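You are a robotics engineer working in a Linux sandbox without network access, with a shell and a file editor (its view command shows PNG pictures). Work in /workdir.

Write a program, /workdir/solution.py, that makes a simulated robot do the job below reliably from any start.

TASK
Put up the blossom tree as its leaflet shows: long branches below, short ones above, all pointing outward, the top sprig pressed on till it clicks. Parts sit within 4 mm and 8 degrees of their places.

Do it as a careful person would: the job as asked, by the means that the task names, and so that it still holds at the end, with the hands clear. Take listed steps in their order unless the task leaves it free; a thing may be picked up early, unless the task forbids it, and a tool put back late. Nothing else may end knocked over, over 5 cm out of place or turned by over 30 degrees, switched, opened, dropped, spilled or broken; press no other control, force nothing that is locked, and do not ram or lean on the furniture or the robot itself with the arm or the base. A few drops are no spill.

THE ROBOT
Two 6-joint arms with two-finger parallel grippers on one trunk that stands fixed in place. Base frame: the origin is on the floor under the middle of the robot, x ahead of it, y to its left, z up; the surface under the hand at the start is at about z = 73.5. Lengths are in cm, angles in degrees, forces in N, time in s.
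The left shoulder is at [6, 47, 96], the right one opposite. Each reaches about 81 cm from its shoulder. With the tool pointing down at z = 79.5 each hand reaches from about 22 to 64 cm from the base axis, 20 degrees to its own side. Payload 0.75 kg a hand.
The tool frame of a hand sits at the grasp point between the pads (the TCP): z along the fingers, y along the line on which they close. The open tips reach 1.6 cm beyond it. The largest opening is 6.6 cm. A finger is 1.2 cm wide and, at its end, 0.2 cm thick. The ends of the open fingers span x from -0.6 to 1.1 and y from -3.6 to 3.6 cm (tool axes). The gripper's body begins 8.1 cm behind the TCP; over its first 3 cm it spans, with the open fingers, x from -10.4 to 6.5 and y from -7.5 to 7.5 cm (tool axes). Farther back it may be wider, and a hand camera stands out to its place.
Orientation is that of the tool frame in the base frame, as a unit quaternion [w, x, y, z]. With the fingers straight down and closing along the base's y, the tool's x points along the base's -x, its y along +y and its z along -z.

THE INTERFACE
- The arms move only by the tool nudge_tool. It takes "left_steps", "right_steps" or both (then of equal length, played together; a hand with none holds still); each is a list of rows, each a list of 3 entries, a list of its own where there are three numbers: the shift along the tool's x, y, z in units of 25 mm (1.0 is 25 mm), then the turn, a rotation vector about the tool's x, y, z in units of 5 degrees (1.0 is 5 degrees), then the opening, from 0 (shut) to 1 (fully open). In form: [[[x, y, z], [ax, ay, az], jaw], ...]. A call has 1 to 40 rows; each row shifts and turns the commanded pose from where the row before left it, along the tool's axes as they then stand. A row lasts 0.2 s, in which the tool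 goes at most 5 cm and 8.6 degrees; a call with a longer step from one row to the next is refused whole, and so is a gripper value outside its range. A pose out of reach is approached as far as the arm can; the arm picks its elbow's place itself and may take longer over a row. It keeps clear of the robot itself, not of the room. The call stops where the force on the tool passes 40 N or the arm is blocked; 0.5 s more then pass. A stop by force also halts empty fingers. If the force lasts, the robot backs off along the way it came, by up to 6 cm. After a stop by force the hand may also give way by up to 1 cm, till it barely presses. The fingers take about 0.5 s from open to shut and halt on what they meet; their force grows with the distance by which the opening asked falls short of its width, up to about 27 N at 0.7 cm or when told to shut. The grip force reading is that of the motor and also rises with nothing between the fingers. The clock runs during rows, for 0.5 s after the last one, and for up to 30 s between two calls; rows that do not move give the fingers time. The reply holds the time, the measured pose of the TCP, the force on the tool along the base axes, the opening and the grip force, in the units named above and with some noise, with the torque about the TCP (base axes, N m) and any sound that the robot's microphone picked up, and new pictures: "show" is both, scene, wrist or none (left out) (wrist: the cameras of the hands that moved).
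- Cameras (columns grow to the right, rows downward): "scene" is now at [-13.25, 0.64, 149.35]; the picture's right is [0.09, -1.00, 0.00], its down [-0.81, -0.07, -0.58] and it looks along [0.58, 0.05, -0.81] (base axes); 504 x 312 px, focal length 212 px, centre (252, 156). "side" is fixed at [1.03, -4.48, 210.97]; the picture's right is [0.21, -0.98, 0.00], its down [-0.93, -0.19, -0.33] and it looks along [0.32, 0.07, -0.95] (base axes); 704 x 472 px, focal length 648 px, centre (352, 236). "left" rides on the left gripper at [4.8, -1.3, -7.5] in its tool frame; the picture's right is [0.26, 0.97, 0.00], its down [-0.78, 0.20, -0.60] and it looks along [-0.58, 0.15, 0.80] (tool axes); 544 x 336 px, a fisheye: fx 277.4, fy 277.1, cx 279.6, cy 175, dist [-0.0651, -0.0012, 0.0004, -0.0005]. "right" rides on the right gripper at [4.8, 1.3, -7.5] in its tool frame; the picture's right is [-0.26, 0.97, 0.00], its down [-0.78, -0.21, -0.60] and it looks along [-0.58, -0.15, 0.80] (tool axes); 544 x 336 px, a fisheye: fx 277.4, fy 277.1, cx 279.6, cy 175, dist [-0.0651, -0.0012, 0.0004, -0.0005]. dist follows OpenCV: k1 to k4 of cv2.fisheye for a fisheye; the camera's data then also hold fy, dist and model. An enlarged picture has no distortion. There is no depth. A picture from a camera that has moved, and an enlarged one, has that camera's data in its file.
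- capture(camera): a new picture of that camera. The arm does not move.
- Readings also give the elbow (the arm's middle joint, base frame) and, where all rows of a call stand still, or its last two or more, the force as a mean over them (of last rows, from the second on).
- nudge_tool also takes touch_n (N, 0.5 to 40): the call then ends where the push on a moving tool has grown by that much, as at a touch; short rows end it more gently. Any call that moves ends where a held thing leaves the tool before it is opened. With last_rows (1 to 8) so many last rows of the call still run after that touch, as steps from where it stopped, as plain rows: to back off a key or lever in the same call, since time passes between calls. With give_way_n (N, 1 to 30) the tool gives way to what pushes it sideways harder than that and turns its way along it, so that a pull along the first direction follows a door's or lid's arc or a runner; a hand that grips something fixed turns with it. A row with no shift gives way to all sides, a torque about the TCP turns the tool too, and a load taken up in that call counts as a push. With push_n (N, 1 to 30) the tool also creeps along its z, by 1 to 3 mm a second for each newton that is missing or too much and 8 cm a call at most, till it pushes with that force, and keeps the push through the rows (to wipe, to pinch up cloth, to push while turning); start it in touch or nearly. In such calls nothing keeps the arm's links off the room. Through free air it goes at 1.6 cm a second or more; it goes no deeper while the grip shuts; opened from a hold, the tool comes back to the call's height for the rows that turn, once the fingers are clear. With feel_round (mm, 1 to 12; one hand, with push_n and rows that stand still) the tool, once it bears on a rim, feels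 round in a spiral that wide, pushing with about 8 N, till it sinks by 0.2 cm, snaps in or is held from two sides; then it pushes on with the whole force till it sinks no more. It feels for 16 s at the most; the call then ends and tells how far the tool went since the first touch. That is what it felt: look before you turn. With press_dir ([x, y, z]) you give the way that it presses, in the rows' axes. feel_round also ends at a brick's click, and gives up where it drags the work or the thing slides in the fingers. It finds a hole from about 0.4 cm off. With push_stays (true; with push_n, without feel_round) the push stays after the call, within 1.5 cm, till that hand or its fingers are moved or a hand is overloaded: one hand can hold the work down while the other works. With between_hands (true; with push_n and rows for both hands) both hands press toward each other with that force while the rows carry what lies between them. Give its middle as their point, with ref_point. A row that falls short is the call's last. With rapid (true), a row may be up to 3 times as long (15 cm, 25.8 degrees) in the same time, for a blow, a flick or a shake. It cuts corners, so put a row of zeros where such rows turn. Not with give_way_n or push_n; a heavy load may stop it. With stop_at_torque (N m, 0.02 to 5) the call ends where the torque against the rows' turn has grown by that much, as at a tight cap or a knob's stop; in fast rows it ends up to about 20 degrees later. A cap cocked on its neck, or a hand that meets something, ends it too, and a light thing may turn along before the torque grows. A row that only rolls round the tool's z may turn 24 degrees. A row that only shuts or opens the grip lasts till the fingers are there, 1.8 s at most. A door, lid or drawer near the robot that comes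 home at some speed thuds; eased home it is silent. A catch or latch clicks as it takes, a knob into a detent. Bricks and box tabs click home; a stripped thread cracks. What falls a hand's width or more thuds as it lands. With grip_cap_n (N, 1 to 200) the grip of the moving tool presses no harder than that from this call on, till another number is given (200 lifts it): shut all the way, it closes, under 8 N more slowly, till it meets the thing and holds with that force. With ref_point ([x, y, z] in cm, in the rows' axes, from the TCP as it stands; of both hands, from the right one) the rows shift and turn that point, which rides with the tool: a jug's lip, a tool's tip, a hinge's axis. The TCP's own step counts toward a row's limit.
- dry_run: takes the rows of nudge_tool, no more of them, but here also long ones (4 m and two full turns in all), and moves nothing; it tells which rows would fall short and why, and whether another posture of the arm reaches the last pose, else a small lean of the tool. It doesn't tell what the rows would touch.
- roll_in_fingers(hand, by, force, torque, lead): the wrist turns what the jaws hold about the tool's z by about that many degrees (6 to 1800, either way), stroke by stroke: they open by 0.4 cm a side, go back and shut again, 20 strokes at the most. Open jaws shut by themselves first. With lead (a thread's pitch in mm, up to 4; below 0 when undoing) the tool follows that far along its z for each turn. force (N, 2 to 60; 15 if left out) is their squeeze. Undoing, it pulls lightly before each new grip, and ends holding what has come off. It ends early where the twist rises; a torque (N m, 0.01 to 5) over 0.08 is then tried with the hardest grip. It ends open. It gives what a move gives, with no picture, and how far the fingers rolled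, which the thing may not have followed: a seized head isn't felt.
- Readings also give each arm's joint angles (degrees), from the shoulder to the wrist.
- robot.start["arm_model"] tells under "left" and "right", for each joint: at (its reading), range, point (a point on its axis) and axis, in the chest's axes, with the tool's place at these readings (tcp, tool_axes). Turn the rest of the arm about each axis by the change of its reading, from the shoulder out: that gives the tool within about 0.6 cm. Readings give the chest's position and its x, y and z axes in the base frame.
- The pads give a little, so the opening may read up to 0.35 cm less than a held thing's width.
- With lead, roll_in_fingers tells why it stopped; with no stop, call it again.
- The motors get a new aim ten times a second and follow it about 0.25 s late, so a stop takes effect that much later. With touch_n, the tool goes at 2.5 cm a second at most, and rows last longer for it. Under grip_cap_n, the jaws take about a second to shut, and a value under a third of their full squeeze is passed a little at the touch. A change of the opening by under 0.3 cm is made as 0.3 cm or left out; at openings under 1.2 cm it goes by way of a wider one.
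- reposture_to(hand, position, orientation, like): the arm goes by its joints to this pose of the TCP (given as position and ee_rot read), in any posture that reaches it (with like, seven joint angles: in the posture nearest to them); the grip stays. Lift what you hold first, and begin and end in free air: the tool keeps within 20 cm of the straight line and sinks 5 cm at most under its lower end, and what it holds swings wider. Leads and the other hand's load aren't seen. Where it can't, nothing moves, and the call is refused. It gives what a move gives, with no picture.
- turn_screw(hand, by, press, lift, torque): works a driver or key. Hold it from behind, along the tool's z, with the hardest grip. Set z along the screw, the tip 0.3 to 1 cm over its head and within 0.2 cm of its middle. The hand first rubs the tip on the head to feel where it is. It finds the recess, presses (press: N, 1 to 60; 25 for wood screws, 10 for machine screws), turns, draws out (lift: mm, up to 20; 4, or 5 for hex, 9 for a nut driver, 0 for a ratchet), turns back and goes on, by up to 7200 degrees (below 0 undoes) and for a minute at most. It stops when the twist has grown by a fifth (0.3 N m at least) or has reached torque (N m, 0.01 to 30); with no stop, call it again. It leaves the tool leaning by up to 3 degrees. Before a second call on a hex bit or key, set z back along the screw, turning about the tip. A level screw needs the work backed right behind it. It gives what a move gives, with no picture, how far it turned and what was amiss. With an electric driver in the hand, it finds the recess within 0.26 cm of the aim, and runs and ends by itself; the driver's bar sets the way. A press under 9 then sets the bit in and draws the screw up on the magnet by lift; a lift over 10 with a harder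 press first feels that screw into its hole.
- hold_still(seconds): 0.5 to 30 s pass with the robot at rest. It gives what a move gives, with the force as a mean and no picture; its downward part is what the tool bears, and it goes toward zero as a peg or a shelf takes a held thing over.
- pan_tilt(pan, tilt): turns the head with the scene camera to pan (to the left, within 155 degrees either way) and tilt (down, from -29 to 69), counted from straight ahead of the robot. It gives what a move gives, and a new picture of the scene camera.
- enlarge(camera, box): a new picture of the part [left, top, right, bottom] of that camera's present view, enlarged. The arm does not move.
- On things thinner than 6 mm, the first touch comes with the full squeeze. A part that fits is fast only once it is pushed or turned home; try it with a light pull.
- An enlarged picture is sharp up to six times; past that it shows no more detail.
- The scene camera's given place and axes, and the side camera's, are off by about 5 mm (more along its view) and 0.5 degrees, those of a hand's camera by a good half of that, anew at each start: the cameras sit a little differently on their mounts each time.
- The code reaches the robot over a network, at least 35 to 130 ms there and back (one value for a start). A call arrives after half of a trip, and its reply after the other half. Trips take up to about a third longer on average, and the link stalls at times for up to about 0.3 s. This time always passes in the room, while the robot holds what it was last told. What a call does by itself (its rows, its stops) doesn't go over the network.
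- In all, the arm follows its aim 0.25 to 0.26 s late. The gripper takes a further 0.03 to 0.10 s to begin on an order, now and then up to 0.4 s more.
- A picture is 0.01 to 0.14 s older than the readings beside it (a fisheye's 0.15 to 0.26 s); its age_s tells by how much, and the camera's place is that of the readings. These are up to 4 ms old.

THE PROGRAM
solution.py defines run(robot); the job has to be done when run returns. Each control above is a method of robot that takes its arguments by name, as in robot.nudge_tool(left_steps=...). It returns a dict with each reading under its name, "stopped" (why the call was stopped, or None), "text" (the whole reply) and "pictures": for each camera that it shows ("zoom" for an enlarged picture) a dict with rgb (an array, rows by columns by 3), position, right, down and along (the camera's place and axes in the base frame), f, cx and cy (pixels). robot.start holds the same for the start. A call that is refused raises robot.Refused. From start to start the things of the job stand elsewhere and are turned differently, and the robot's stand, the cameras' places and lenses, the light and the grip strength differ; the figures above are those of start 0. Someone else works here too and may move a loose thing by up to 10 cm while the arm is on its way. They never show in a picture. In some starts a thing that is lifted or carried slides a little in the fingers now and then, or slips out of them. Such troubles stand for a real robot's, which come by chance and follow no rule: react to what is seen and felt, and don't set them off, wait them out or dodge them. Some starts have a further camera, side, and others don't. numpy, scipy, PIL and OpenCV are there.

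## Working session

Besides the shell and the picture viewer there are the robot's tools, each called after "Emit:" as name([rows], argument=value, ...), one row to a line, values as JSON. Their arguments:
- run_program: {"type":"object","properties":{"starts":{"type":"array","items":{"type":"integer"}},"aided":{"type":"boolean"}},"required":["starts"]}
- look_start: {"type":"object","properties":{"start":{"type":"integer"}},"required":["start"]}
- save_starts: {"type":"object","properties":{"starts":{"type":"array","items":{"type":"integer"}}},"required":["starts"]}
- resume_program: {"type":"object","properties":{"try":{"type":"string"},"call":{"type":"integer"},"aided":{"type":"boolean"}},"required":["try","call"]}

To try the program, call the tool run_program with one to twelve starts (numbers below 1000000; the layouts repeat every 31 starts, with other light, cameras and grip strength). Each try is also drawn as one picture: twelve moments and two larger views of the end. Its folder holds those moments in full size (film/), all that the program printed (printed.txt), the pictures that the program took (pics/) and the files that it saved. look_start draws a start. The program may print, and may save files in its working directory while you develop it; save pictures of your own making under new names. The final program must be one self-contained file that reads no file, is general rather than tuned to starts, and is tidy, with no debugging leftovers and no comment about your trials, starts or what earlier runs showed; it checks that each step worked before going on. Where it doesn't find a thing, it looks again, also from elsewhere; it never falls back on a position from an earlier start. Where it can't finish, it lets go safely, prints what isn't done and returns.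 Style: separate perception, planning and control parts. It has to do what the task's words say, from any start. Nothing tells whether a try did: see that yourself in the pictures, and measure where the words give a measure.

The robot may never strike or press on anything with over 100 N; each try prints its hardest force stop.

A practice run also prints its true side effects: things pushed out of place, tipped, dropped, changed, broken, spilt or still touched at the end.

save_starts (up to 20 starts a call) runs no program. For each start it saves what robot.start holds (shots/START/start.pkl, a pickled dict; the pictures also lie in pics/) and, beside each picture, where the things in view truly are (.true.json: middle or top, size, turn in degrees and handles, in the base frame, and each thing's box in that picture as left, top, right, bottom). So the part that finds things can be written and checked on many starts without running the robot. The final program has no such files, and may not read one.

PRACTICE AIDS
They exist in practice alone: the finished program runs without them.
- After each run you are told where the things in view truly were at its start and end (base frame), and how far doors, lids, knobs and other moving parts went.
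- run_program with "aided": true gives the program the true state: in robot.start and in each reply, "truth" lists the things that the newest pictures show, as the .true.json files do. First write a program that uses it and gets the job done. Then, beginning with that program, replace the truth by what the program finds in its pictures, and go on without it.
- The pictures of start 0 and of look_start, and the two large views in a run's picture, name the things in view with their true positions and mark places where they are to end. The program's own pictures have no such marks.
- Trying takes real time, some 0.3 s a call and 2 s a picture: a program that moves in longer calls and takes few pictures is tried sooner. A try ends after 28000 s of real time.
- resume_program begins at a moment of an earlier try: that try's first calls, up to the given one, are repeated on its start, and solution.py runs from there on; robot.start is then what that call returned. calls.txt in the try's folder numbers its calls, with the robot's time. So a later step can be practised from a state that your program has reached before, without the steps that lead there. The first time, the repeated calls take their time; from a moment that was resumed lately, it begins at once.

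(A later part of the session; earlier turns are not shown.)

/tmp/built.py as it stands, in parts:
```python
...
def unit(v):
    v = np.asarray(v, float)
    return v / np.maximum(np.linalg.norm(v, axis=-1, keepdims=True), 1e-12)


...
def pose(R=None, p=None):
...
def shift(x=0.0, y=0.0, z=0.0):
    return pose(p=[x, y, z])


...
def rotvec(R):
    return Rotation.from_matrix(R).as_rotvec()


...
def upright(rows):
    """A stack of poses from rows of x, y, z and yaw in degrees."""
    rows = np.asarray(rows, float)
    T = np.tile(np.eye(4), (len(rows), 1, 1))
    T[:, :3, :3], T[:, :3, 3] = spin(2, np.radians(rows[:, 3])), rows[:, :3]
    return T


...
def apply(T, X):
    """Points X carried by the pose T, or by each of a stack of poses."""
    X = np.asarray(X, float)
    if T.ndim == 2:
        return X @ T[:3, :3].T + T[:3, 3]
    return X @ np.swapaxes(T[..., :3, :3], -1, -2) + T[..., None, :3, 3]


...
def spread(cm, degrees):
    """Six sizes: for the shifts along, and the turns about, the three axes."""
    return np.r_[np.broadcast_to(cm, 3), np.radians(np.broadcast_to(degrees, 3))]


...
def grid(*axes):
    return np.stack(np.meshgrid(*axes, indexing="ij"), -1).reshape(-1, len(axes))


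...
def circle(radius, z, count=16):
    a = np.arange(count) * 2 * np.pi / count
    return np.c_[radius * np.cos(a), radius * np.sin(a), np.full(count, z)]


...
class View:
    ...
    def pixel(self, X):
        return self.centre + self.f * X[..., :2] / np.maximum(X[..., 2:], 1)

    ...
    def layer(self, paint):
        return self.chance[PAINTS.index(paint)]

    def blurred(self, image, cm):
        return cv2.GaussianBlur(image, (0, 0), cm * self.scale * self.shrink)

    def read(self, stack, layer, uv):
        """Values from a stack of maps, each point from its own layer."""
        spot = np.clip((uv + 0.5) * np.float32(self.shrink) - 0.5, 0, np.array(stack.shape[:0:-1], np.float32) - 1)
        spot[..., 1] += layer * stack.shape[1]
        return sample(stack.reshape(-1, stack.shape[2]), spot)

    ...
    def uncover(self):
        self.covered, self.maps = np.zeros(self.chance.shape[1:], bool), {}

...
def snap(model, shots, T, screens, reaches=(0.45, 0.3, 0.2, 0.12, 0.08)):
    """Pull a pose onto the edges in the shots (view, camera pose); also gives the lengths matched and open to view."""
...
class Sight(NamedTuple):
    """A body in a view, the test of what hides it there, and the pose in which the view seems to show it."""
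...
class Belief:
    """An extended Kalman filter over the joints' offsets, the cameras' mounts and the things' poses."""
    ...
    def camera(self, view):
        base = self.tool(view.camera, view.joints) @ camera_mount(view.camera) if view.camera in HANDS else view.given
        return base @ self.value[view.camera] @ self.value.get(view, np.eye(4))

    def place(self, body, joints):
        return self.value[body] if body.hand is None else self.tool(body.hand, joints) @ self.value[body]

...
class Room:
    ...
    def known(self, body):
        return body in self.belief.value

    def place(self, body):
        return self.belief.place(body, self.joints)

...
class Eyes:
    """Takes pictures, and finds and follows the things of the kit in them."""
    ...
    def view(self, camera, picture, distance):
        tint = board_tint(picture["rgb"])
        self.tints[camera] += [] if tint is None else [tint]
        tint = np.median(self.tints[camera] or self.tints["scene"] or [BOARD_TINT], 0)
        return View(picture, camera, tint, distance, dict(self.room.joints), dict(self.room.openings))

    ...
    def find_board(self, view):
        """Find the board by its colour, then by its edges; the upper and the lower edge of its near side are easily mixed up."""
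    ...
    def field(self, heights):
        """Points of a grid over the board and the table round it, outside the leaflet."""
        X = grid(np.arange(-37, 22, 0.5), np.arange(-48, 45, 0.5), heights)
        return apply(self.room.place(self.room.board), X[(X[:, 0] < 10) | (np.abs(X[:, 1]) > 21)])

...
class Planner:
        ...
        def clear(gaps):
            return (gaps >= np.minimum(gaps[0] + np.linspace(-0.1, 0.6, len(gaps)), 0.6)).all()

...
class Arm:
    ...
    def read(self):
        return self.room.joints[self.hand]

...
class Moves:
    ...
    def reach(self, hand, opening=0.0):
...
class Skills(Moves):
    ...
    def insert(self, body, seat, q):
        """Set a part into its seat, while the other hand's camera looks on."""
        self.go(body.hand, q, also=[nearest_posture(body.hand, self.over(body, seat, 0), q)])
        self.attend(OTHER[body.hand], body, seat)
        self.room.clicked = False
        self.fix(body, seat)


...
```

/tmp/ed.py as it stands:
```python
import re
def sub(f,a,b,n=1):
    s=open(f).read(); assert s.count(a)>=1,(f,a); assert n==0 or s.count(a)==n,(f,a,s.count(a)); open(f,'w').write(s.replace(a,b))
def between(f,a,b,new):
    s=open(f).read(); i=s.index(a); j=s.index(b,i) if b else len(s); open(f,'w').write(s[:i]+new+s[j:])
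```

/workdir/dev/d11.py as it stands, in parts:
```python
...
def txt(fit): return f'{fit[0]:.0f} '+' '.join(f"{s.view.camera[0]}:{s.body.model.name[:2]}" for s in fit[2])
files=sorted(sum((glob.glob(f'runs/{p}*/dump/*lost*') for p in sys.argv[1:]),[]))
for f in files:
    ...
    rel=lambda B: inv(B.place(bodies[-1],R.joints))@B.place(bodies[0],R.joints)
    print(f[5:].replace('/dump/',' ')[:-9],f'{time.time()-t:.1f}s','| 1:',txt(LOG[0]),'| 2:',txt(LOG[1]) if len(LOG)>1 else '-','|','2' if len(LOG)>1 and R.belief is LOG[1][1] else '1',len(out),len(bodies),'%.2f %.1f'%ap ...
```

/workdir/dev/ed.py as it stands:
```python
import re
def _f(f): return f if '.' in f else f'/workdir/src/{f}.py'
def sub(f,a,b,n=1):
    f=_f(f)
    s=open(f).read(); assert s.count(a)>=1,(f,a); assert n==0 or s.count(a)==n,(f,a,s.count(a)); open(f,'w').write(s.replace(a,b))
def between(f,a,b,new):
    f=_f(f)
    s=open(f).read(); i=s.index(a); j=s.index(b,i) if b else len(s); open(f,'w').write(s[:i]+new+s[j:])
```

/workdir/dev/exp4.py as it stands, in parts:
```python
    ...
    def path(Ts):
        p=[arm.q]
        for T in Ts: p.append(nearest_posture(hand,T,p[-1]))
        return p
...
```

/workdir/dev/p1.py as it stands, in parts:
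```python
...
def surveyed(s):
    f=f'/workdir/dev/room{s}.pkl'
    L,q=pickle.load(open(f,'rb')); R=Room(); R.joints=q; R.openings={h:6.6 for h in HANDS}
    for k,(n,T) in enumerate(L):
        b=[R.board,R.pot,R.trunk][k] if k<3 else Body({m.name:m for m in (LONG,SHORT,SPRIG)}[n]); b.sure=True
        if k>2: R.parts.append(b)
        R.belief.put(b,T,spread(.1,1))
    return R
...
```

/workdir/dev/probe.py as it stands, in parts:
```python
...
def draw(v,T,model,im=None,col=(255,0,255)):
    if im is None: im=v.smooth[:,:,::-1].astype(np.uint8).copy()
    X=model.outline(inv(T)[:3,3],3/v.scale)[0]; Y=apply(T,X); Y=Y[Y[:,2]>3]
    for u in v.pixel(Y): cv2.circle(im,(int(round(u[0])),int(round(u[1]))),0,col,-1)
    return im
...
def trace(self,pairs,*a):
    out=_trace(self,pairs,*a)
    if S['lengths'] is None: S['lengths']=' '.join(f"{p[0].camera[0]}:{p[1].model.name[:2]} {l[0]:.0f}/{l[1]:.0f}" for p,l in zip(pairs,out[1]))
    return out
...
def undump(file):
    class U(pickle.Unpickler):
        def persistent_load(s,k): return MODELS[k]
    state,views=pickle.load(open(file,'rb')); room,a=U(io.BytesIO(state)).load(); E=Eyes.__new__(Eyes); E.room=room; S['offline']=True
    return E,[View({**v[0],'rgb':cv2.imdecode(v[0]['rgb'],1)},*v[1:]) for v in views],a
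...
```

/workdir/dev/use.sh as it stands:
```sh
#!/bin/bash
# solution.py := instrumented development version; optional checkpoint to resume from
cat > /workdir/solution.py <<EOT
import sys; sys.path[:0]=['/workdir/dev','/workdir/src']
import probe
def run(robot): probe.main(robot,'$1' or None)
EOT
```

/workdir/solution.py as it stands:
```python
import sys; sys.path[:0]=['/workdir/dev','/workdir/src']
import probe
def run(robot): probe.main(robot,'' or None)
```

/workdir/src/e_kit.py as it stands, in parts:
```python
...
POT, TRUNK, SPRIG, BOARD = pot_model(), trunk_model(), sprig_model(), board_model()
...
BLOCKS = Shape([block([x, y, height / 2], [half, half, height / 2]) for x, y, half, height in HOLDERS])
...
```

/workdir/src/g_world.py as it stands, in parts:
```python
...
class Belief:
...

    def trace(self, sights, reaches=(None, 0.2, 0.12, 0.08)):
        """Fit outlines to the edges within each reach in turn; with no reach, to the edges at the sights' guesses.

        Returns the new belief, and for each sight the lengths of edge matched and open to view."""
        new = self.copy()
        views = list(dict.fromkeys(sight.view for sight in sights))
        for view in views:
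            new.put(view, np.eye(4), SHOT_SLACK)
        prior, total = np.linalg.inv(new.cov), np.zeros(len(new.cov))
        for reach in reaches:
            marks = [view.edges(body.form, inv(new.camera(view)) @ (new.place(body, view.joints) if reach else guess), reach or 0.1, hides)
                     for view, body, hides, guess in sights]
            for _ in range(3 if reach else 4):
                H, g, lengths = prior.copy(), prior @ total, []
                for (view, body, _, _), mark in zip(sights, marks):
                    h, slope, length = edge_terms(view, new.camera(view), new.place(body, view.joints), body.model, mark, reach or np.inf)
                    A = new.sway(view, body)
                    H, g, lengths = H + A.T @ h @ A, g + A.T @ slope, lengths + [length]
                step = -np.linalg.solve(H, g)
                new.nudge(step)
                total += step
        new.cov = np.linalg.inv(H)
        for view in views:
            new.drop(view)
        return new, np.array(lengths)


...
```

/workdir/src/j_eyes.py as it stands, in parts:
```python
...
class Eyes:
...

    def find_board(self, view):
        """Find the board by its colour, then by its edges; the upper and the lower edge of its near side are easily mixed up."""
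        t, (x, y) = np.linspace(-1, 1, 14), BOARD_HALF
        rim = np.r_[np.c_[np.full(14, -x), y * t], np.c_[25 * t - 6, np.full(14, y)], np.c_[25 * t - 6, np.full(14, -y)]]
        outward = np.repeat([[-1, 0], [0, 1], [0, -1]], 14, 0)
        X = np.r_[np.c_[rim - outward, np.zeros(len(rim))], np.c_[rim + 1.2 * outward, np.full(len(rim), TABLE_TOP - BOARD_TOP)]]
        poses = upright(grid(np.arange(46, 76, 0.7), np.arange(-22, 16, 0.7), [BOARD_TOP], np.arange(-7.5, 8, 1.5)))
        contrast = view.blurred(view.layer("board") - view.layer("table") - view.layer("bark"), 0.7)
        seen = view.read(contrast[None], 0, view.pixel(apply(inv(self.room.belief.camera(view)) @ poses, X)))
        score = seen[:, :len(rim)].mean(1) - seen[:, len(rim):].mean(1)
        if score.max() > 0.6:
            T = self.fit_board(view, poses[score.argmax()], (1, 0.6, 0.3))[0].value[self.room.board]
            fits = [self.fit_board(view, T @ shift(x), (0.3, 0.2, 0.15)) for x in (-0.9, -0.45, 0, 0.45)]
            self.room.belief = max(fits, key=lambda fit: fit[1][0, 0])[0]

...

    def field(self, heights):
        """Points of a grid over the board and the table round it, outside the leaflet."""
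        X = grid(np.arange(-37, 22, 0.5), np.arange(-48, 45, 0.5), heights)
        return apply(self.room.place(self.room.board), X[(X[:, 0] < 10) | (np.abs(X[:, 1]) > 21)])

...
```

```bash
cd /workdir && cat > dev/d13.py <<'EOF'
import sys,glob,time,os
from p1 import *
import probe
from probe import undump
ims=[]
for d in sys.argv[1:]:
    fs=sorted(glob.glob('runs/'+d+'/dump/*parts*'))
    E,views,a=undump(fs[0]); R=E.room; v=views[0]
    M=inv(R.belief.camera(v))@R.place(R.board)
    im=draw(v,M,BOARD)
    for p in BLOCKS.pieces:
        c=apply(M@p[0],grid(*[[-1,1]]*3)*p[1])
        for u in v.pixel(c): cv2.circle(im,tuple(u.round().astype(int).tolist()),1,(0,255,0),-1)
    print(im.shape); ims.append(cv2.resize(im,(1400,int(im.shape[0]*1400/im.shape[1])),interpolation=cv2.INTER_AREA))
cv2.imwrite('/tmp/a.png',np.vstack(ims))
EOF
grep -n "BOARD\b\|BLOCKS\|STANDS" src/e_kit.py | head; dev/py dev/d13.py 057_start406 050_start190
```

```text
10:STANDS = upright([(x, y, height, yaw) for x, y, _, height in HOLDERS[:-1] for yaw in (0, 90, 180, 270)])
74:POT, TRUNK, SPRIG, BOARD = pot_model(), trunk_model(), sprig_model(), board_model()
76:BLOCKS = Shape([block([x, y, height / 2], [half, half, height / 2]) for x, y, half, height in HOLDERS])
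(585, 1204, 3)
(696, 1430, 3)
```

View /tmp/a.png

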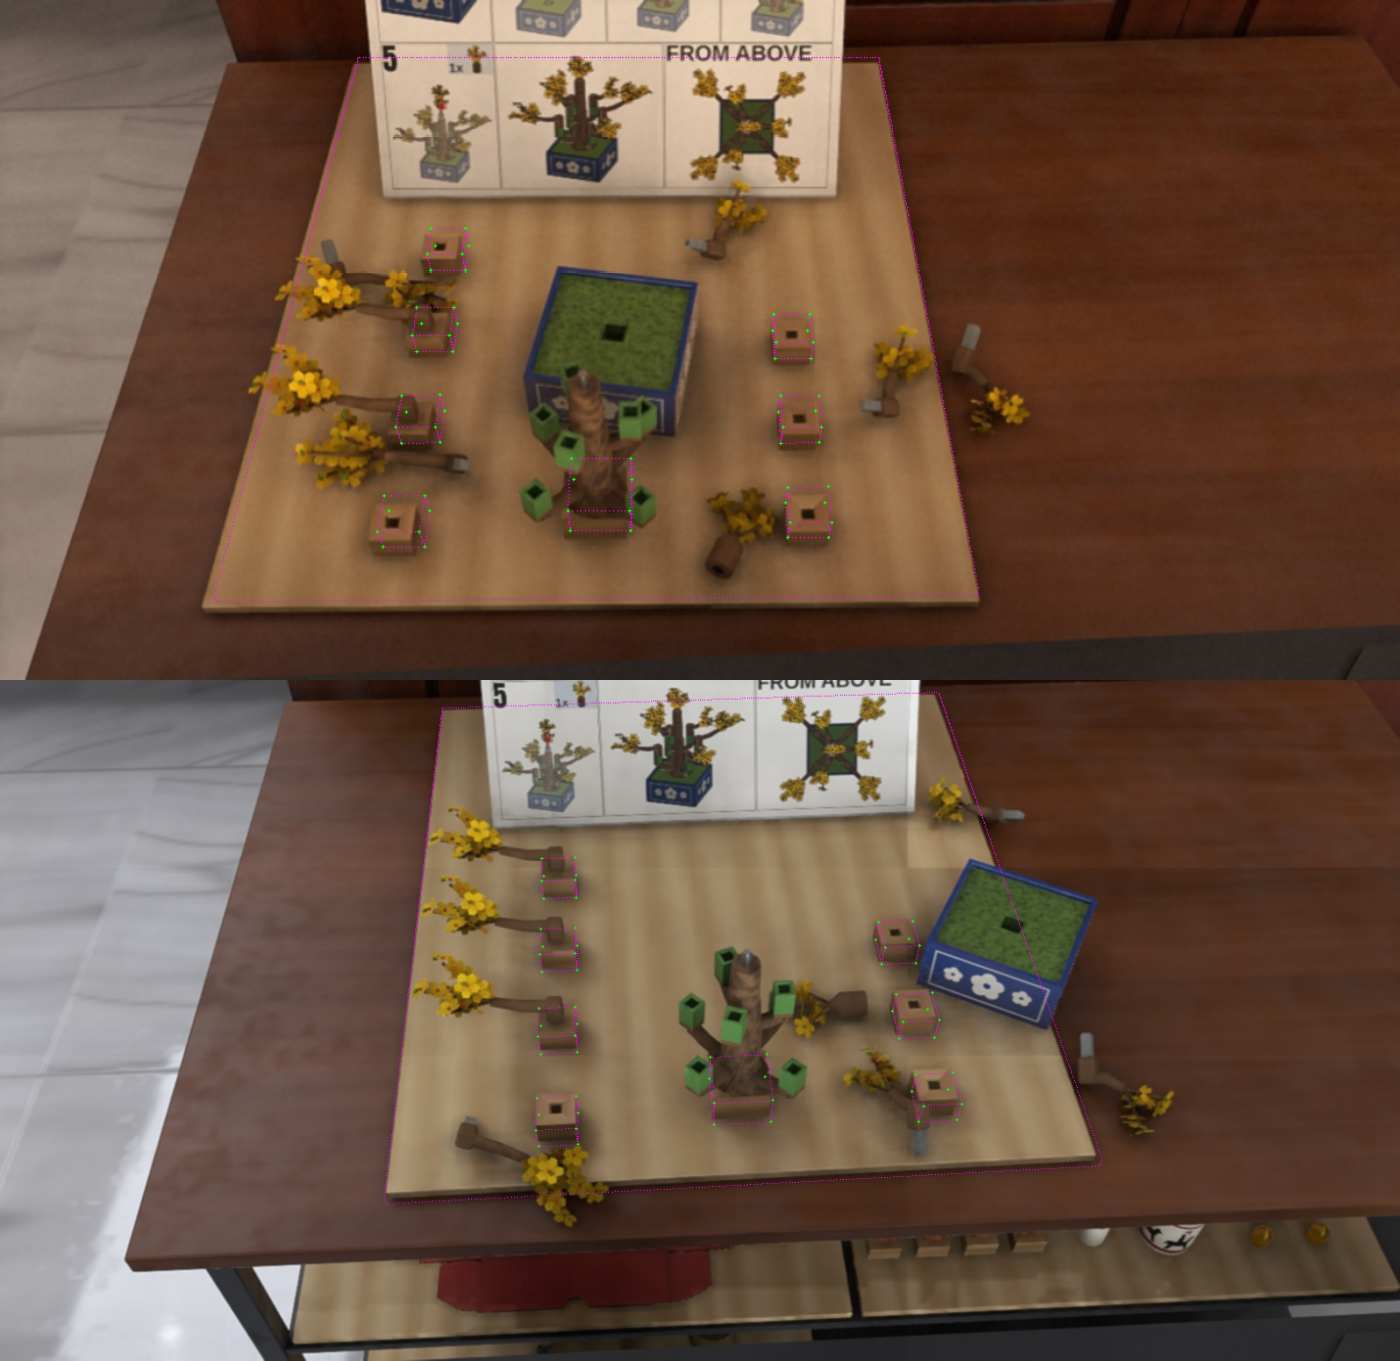

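```bash
cd /workdir && sed -n 60,160p src/f_vision.py && sed -n 60,80p src/e_kit.py
```

```text
            miss = sum((x / s) ** 2 for x, s in zip((light, warmth - slope[0] * light, hue - slope[1] * light - slope[2] * warmth), sigma))
            chance[paint] = (1 + miss / 8) ** -5.5 / sigma.prod()
        total = sum(chance.values())
        self.chance = np.array([(chance[paint] + sum(share * chance[twin] for twin, share in LOOK_ALIKES.get(paint, ()))) / total
                                for paint in PAINTS])
        self.uncover()

    def pixel(self, X):
        return self.centre + self.f * X[..., :2] / np.maximum(X[..., 2:], 1)

    def holds(self, uv, margin=3):
        return ((uv > margin) & (uv < self.size - 1 - margin)).all(-1)

    def layer(self, paint):
        return self.chance[PAINTS.index(paint)]

    def blurred(self, image, cm):
        return cv2.GaussianBlur(image, (0, 0), cm * self.scale * self.shrink)

    def read(self, stack, layer, uv):
        """Values from a stack of maps, each point from its own layer."""
        spot = np.clip((uv + 0.5) * np.float32(self.shrink) - 0.5, 0, np.array(stack.shape[:0:-1], np.float32) - 1)
        spot[..., 1] += layer * stack.shape[1]
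        return sample(stack.reshape(-1, stack.shape[2]), spot)

    def depth(self, things, camera, swell=0.0):
        """A rough map of the distance to the things (shape, pose)."""
        depth = np.full(self.chance.shape[1:], 999, np.float32)
        balls = np.concatenate([np.zeros((0, 4))] + [carry(inv(camera) @ T, shape.balls) for shape, T in things])
        balls = balls[balls[:, 2] > balls[:, 3] + 3]
        balls = balls[np.argsort(-balls[:, 2])]
        spots = np.round((self.pixel(balls[:, :3]) + 0.5) * self.shrink - 0.5).astype(int)
        for spot, (_, _, z, radius) in zip(spots.tolist(), balls):
            cv2.circle(depth, spot, int(max(radius + swell, 0) * self.f / z * self.shrink), z, -1)
        return depth

    def screen(self, things, camera):
        """A test of which points, in the camera's frame, lie behind or inside the things."""
        depth = self.depth(things, camera, -0.05)[None]

        def hides(Y):
            inside = clearance(things, np.c_[apply(camera, Y), np.zeros(len(Y))][:, None], 0.0) < -0.15
            return inside | (self.read(depth, 0, self.pixel(Y)[None])[0] < Y[:, 2] - 0.3)
        return hides

    def uncover(self):
        self.covered, self.maps = np.zeros(self.chance.shape[1:], bool), {}

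    def cover(self, things, camera, nearer_than=900, swell=0.25):
        """Take the pixels of things already known out of the search."""
        self.covered, self.maps = self.covered | (self.depth(things, camera, swell) < nearer_than), {}

    def evidence(self, blur):
        """Maps of how well each pixel suits a point of each paint of the kit, then a point beside that paint."""
        if blur not in self.maps:
            hidden = self.layer("finger") + 0.6 * self.layer("bloom") + 0.6 * self.layer("hole")
            stack = np.concatenate([np.minimum(2 * self.chance[:KIT_PAINTS] - 1 + hidden, 1), -self.chance[:KIT_PAINTS]])
            stack[PAINTS.index("peg")] += 0.7 * self.layer("holder")
            stack[:, self.covered] = 0
            for image in stack:
                image[...] = self.blurred(image, blur)
            stack[:, [0, -1]] = stack[:, :, [0, -1]] = 0
            self.maps[blur] = stack
        return self.maps[blur]

    def edges(self, model, T, reach, hides=None):
        """Seek the model's outline near where the pose T puts it: points, edge pixels, normals, found, and not hidden."""
        X, along, outward, paint = model.outline(inv(T)[:3, 3], EDGE_SPACING / self.scale)
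        Y = apply(T, X)
        uv = self.pixel(Y)
        keep = self.holds(uv, 5) & (Y[:, 2] > 3)
        if hides and keep.any():
            keep &= ~hides(Y)
        X, along, outward, paint, uv = X[keep], along[keep], outward[keep], paint[keep, None], uv[keep]
        if not len(X):
            return X, uv, uv, keep[:0], keep[:0]
        tangent = unit(self.pixel(apply(T, X + 0.01 * along)) - uv)
        normal = tangent[:, ::-1] * [-1, 1]
        out = np.sign(((self.pixel(apply(T, X + 0.01 * outward)) - uv) * normal).sum(1))
        normal *= np.where(out < 0, -1, 1)[:, None]
        reach = round(max(2, reach * self.scale))
        s = np.arange(-reach - 1, reach + 1.01, 0.5)
        spots = uv[:, None] + normal[:, None] * s[:, None]
        profile = sum(sample(self.smooth, spots + k * tangent[:, None]) for k in (-1.5, 0, 1.5)) / 3
        slope = (profile[:, 2:] - profile[:, :-2]) / (profile.mean((1, 2))[:, None, None] + 10)
        grey = slope.mean(2)
        strength = np.sqrt(grey ** 2 + 4 * ((slope - grey[..., None]) ** 2).sum(2))
        a, b, c, s, spots = strength[:, :-2], strength[:, 1:-1], strength[:, 2:], s[2:-2], spots[:, 2:-2]
        beside = [spots + k * normal[:, None] * max(2.0, 0.1 * self.scale) for k in (-1, 1)]
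        inner, outer = (self.read(self.chance, paint, at) for at in beside)
        suits = np.where(out[:, None] == 0, np.minimum(inner, outer), inner * (1 - 0.5 * outer))
        suits = np.where(paint == PAINTS.index("hole"), grey[:, 1:-1] > 0, suits)
        finger, bloom = (np.maximum(*(self.read(self.chance, PAINTS.index(name), at) for at in beside)) for name in ("finger", "bloom"))
        hidden = (finger > 0.5) & (inner < 0.5) | (bloom > 0.5)
        score = ((b > a) & (b >= c) & (b > 0.025) & ~hidden) * np.minimum(b, 0.15) * (0.15 + suits) * np.exp(-(s / reach) ** 2)
        i, k = np.arange(len(X)), score.argmax(1)
        offset = s[k] + 0.25 * np.clip((a - c)[i, k] / np.minimum((a - 2 * b + c)[i, k], -1e-9), -2, 2)
        return X, uv + normal * offset[:, None], normal, (score[i, k] > 0) & (suits[i, k] > 0.08), ~hidden[:, len(s) // 2]


def edge_terms(view, camera, T, model, marks, reach):

def sprig_model():
    solids = [Solid([circle(1.047, 0, 24), circle(1.047, 2.2, 24), circle(0.42, 3.0, 24)], "bark")]
    pieces = [rod([0, 0, 1.05], [0, 0, 1.8], 1.05, "bark"), rod([0, 0, 2.6], [0, 0, 3.6], 0.4, "bark")]
    pieces += [rod(end * [-1, -1, 1], end, 0.4, "bark") for end in circle(0.65, 0.4, 8)[:4]]
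    return Model("sprig", solids, pieces + blossoms("sprig"), "bloom")


def board_model():
    solids = [Solid([square(1, z) * [*BOARD_HALF, 1] for z in (TABLE_TOP - BOARD_TOP, 0)], "board", creases=False)]
    solids += [Solid([square(half, 0), square(half, height)], "holder", at=shift(x, y)) for x, y, half, height in HOLDERS]
    return Model("board", solids, [block([0, 0, -2], [*BOARD_HALF, 2], 0, "board")])


POT, TRUNK, SPRIG, BOARD = pot_model(), trunk_model(), sprig_model(), board_model()
LONG, SHORT = branch_model("long", 2.6, 5.0), branch_model("short", 1.48, 2.75)
BLOCKS = Shape([block([x, y, height / 2], [half, half, height / 2]) for x, y, half, height in HOLDERS])
LEAFLET = Shape([block([14.6, 0, 13], [1.2, 22, 14.5], 0.5, R=spin(1, np.radians(15))), block([24, 0, 13], [7, 22, 14], 0.5)])
PRINTED_BLOSSOMS = Shape([block([15.6, 0, 15.5], [0.7, 20.5, 12], 0.5, R=spin(1, np.radians(15)))])
PLACES = [(LONG, T) for T in SOCKETS[:4]] + [(SHORT, T) for T in SOCKETS[4:]] + [(SPRIG, shift(z=TRUNK_TOP))]
TRUNK_SEATS = [turn(2, 90 * k) @ shift(z=2.27) for k in range(4)]
```

```bash
cd /workdir && cat > dev/d12.py <<'EOF'
import sys,glob,time,os
from p1 import *
import probe
from probe import undump
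_fb=Eyes.fit_board
for d in sorted(sum((glob.glob(f'runs/{p}*') for p in sys.argv[1:]),[])):
    fs=sorted(glob.glob(d+'/dump/*parts*'))
    if not fs: continue
    E,views,a=undump(fs[0]); R=E.room; v=views[0]; v.uncover()
    R.belief=Belief(); calls=[]
    def fb(self,view,T,reaches):
        o=_fb(self,view,T,reaches); calls.append((T,o)); return o
    Eyes.fit_board=fb
    E.find_board(v); old=max(int(c[1][1][0,0]) for c in calls[1:]); oldcam=R.belief.value['scene'][:3,3]
    B=Belief(); T=calls[0][0]; cam=B.camera(v); t=time.time()
    ray=unit(T[:3,3]-cam[:3,3])
    fits=[snap(BOARD,[(v,cam)],pose(p=dd*ray)@T@shift(x),[None],(0.6,0.45,0.3,0.2,0.15)) for dd in (-3,-1.5,0,1.5,3) for x in (-0.9,-0.45,0,0.45,.9)]
    L=np.array([f[1][0] for f in fits]).reshape(5,5).astype(int)
    best=max(fits,key=lambda f:f[1][0])[0]
    B.put(R.board,T,spread([1,1,.02],[.02,.02,1])); B2,l=B.trace([Sight(v,R.board,None,best)])
    print(d,'old',old,oldcam,'new',L.max(),(L>0.9*L.max()).sum(),L.max(1),l[0].astype(int),B2.value['scene'][:3,3],np.degrees(rotvec(B2.value['scene'][:3,:3])),f'{time.time()-t:.1f}s',flush=True)
EOF
dev/py dev/d12.py 057 050
```

```text
runs/050_start115 old 319 [ 0.03 -0.32 -0.58] new 322 9 [320 322 320 322 179] [317 422] [ 0.04 -0.35 -0.56] [-0.43 -0.05  0.25] 1.1s
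runs/050_start190 old 148 [-0.07  0.07 -0.06] new 307 6 [124 272 306 307 305] [306 435] [-0.11  0.05 -0.78] [ 0.52  0.25 -0.51] 1.2s
runs/050_start191 old 331 [-0.02 -0.01 -0.54] new 332 7 [205 332 332 332 180] [331 437] [-0.01 -0.13 -0.46] [ 0.11  0.1  -0.21] 1.1s
runs/050_start198 old 334 [ 0.  -0.2 -0.1] new 335 7 [335 334 334 334 189] [334 435] [ 0.05 -0.26 -0.05] [-0.34 -0.07 -0.  ] 0.9s
runs/050_start202 old 164 [ 0.19  0.11 -0.07] new 340 7 [273 339 340 338 174] [338 417] [ 0.06 -0.06 -0.32] [ 0.11 -0.33  0.42] 1.3s
runs/050_start50 old 342 [ 0.04 -0.05 -0.88] new 342 10 [268 342 342 341 341] [342 435] [ 0.06 -0.08 -0.87] [ 0.17 -0.21  0.33] 1.1s
runs/050_start80 old 131 [-0.12  0.04 -0.29] new 328 5 [157 327 328 327 200] [327 428] [-0.1  -0.26 -0.88] [-0.04  0.46 -0.32] 1.3s
runs/050_start85 old 315 [-0.02 -0.01  0.62] new 319 6 [318 319 319 223 101] [318 400] [-0.04 -0.    0.59] [-0.28  0.14 -0.19] 0.8s
runs/050_start87 old 342 [-0.01 -0.26 -0.76] new 342 10 [342 342 341 342 342] [342 430] [ 0.   -0.17 -0.85] [-0.16  0.05 -0.14] 1.2s
runs/050_start88 old 181 [-0.13  0.48  0.62] new 332 9 [198 332 332 331 331] [331 418] [-0.1   0.12 -0.5 ] [ 0.41  0.33 -0.25] 1.3s
runs/050_start89 old 320 [-0.02 -0.24 -1.22] new 320 8 [210 319 319 319 320] [318 420] [-0.05 -0.21 -1.27] [-0.05  0.23 -0.27] 1.3s
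runs/050_start92 old 349 [ 0.02 -0.24 -1.15] new 348 12 [295 346 347 348 348] [346 429] [-0.02 -0.23 -1.18] [-0.14  0.14  0.07] 1.0s
runs/057_start402 old 141 [-0.11  0.01  0.05] new 343 10 [343 342 341 340 340] [340 427] [-0.12 -0.12 -0.63] [-0.17  0.37 -0.33] 1.0s
runs/057_start403 old 320 [-0.    0.15  0.14] new 321 9 [320 321 321 320 237] [319 398] [0.02 0.08 0.2 ] [ 0.21 -0.02 -0.08] 1.1s
runs/057_start404 old 324 [-0.01 -0.12 -0.61] new 325 10 [324 325 325 325 323] [324 426] [-0.02 -0.09 -0.64] [ 0.    0.03 -0.11] 1.1s
runs/057_start405 old 151 [-0.08  0.17 -0.14] new 357 13 [355 357 356 357 356] [355 430] [-0.14 -0.09 -0.61] [ 0.17  0.43 -0.29] 1.3s
runs/057_start406 old 183 [-0.1  -0.45 -1.15] new 329 6 [329 329 329 274 182] [329 434] [-0.12 -0.06  0.31] [-0.14  0.38 -0.28] 1.0s
runs/057_start407 old 307 [ 0.04 -0.08 -0.49] new 308 5 [172 308 308 308 162] [308 411] [ 0.15 -0.03 -0.53] [-0.04 -0.21  0.33] 1.2s
runs/057_start408 old 337 [-0.01 -0.28 -0.68] new 339 10 [337 338 339 339 238] [338 437] [ 0.01 -0.27 -0.71] [-0.36 -0.16  0.01] 1.0s
runs/057_start409 old 315 [-0.02 -0.19 -0.72] new 315 5 [248 315 315 315 201] [315 427] [-0.02 -0.32 -0.61] [-0.18 -0.11 -0.02] 0.9s
runs/057_start410 old 312 [-0.01  0.    0.19] new 313 8 [313 312 313 313 185] [312 418] [-0.01 -0.06  0.25] [-0.19 -0.02 -0.03] 1.1s
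runs/057_start411 old 188 [0.06 0.46 0.38] new 330 7 [232 330 330 329 330] [329 422] [ 0.03  0.21 -0.2 ] [ 0.53 -0.21  0.06] 1.4s
runs/057_start412 old 326 [0.02 0.14 0.03] new 329 8 [329 328 329 329 230] [327 431] [0.03 0.14 0.04] [ 0.21 -0.09  0.1 ] 1.2s
runs/057_start413 old 186 [ 0.11  0.18 -0.12] new 313 5 [191 313 313 312 163] [312 416] [ 0.13 -0.16 -0.64] [ 0.12 -0.21  0.34] 0.9s
```

```bash
cd /workdir && cat > dev/q.py <<'EOF'
import sys; sys.path.insert(0,'/workdir/dev')
from ed import *
between('j_eyes','    def find_board(self','    def field(','''    def board_guess(self, view):
        """The board's rough pose by its colour, if it shows."""
        t, (x, y) = np.linspace(-1, 1, 14), BOARD_HALF
        rim = np.r_[np.c_[np.full(14, -x), y * t], np.c_[25 * t - 6, np.full(14, y)], np.c_[25 * t - 6, np.full(14, -y)]]
        outward = np.repeat([[-1, 0], [0, 1], [0, -1]], 14, 0)
        X = np.r_[np.c_[rim - outward, np.zeros(len(rim))], np.c_[rim + 1.2 * outward, np.full(len(rim), TABLE_TOP - BOARD_TOP)]]
        poses = upright(grid(np.arange(46, 76, 0.7), np.arange(-22, 16, 0.7), [BOARD_TOP], np.arange(-7.5, 8, 1.5)))
        contrast = view.blurred(view.layer("board") - view.layer("table") - view.layer("bark"), 0.7)
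        seen = view.read(contrast[None], 0, view.pixel(apply(inv(self.room.belief.camera(view)) @ poses, X)))
        score = seen[:, :len(rim)].mean(1) - seen[:, len(rim):].mean(1)
        return poses[score.argmax()] if score.max() > 0.6 else None

    def find_board(self, view):
        """Fit the board's edges, and with them the camera's height; the upper and the lower edges are easily mixed up."""
        room, rough, camera = self.room, self.board_guess(view), self.room.belief.camera(view)
        if rough is not None:
            ray = unit(rough[:3, 3] - camera[:3, 3])
            tried = [pose(p=depth * ray) @ rough @ shift(x) for depth, x in grid(np.linspace(-2, 2, 4), np.linspace(-0.9, 0.9, 5))]
            fits = [snap(BOARD, [(view, camera)], T, [None], (0.6, 0.45, 0.3, 0.2, 0.15)) for T in tried]
            guess, (matched, open_) = max(fits, key=lambda fit: fit[1][0])
            if matched > GOOD_MATCH * open_ or not room.known(room.board):
                room.belief.put(room.board, rough, spread([1, 1, 0.02], [0.02, 0.02, 1]))
            if matched > GOOD_MATCH * open_:
                room.belief = room.belief.trace([Sight(view, room.board, None, guess)])[0]

''')
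sub('g_world','''    def trace(self, sights, reaches=(None, 0.2, 0.12, 0.08)):
        """Fit outlines to the edges within each reach in turn; with no reach, to the edges at the sights' guesses.
''','''    def trace(self, sights):
        """Fit outlines to the edges that lie at the sights' guesses, and then to those within a shrinking reach.
''')
sub('g_world','for reach in reaches:','for reach in (None, 0.2, 0.12, 0.08):')
EOF
dev/py dev/q.py && cat > dev/d12.py <<'EOF'
import sys,glob,time,os
from p1 import *
import probe, j_eyes
from probe import undump
L=[]
_snap=j_eyes.snap
def sn(*a): o=_snap(*a); L.append(o[1]); return o
j_eyes.snap=sn
for d in sorted(sum((glob.glob(f'runs/{p}*') for p in sys.argv[1:]),[])):
    out=[]
    for n,f in enumerate(sorted(glob.glob(d+'/dump/*parts*'))):
        try: E,views,a=undump(f)
        except Exception as e: continue
        if a or views[0].camera!='scene': continue
        R=E.room; v=views[0]; v.uncover(); L.clear(); T=R.place(R.board)
        if n==0: R.belief=Belief()
        E.find_board(v)
        if not L: out.append('none'); continue
        A=np.array(L); m=A[A[:,0].argmax()]; out.append(f'{m[0]/m[1]:.2f}/{(A[:,0]>.93*m[0]).sum()}')
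    print(d[5:],*out,flush=True)
EOF
timeout 570 dev/py dev/d12.py 057 050 049
```

```text
049_start125 0.76/3 0.84/9
049_start126 0.85/7 0.83/9 0.84/9
049_start128 0.75/9 0.87/9 0.87/9
049_start129 0.77/6 0.77/9 0.79/9 0.81/10 0.81/10 0.81/11
049_start44 0.81/7 0.84/9 0.83/9
049_start72 0.75/6 0.83/8
049_start73 0.80/7 0.84/8
049_start74 0.75/6 0.79/10 0.79/9 0.80/11
049_start76 0.78/8 0.82/10 0.82/10 0.81/10
049_start77 0.83/6 0.85/10
049_start78 0.80/7 0.81/9 0.81/8 0.83/9
049_start79 0.79/6 0.82/8
050_start115 0.77/7 0.80/8 0.83/8
050_start190 0.71/6 0.83/8
050_start191 0.76/8 0.76/9 0.75/9 0.81/11 0.83/11 0.81/12
050_start198 0.77/6 0.78/7 0.77/8 0.81/8 0.80/8 0.82/9 0.82/9
050_start202 0.81/6 0.82/10 0.82/8 0.78/7 0.86/8
050_start50 0.79/10 0.78/10 0.79/10 0.80/10 0.79/8 0.78/10
050_start80 0.77/8 0.78/7 0.80/10
050_start85 0.80/7 0.77/9 0.83/10 0.81/9
050_start87 0.80/9 0.83/10
050_start88 0.80/8 0.81/10 0.80/9 0.82/9 0.81/10 0.83/9
050_start89 0.76/8 0.75/9 0.78/9 0.84/10
050_start92 0.81/9 0.85/11
057_start402 0.80/10 0.83/10
057_start403 0.80/10 0.83/10
057_start404 0.76/9 0.84/9
057_start405 0.84/11 0.75/8 0.81/8
057_start406 0.76/6 0.80/9 0.80/8 0.80/9
057_start407 0.75/8 0.79/10 0.78/8 0.78/9
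057_start408 0.77/9 0.78/9 0.83/11
057_start409 0.74/5 0.77/7 0.79/7
057_start410 0.75/7 0.80/7 0.80/7
057_start411 0.79/9 0.83/7
057_start412 0.77/7 0.82/10
057_start413 0.75/5 0.84/8
```

```bash
cd /workdir && dev/py dev/build.py && dev/py dev/lint.py && rm -rf backup/src_v13 && cp -r src backup/src_v13 && cp solution.py backup/solution_v13.py && dev/use.sh
```

```text
/workdir/solution.py 2947 lines
/tmp/built.py 2947 lines
unknown attributes {'SIDES'} longest line 150
```

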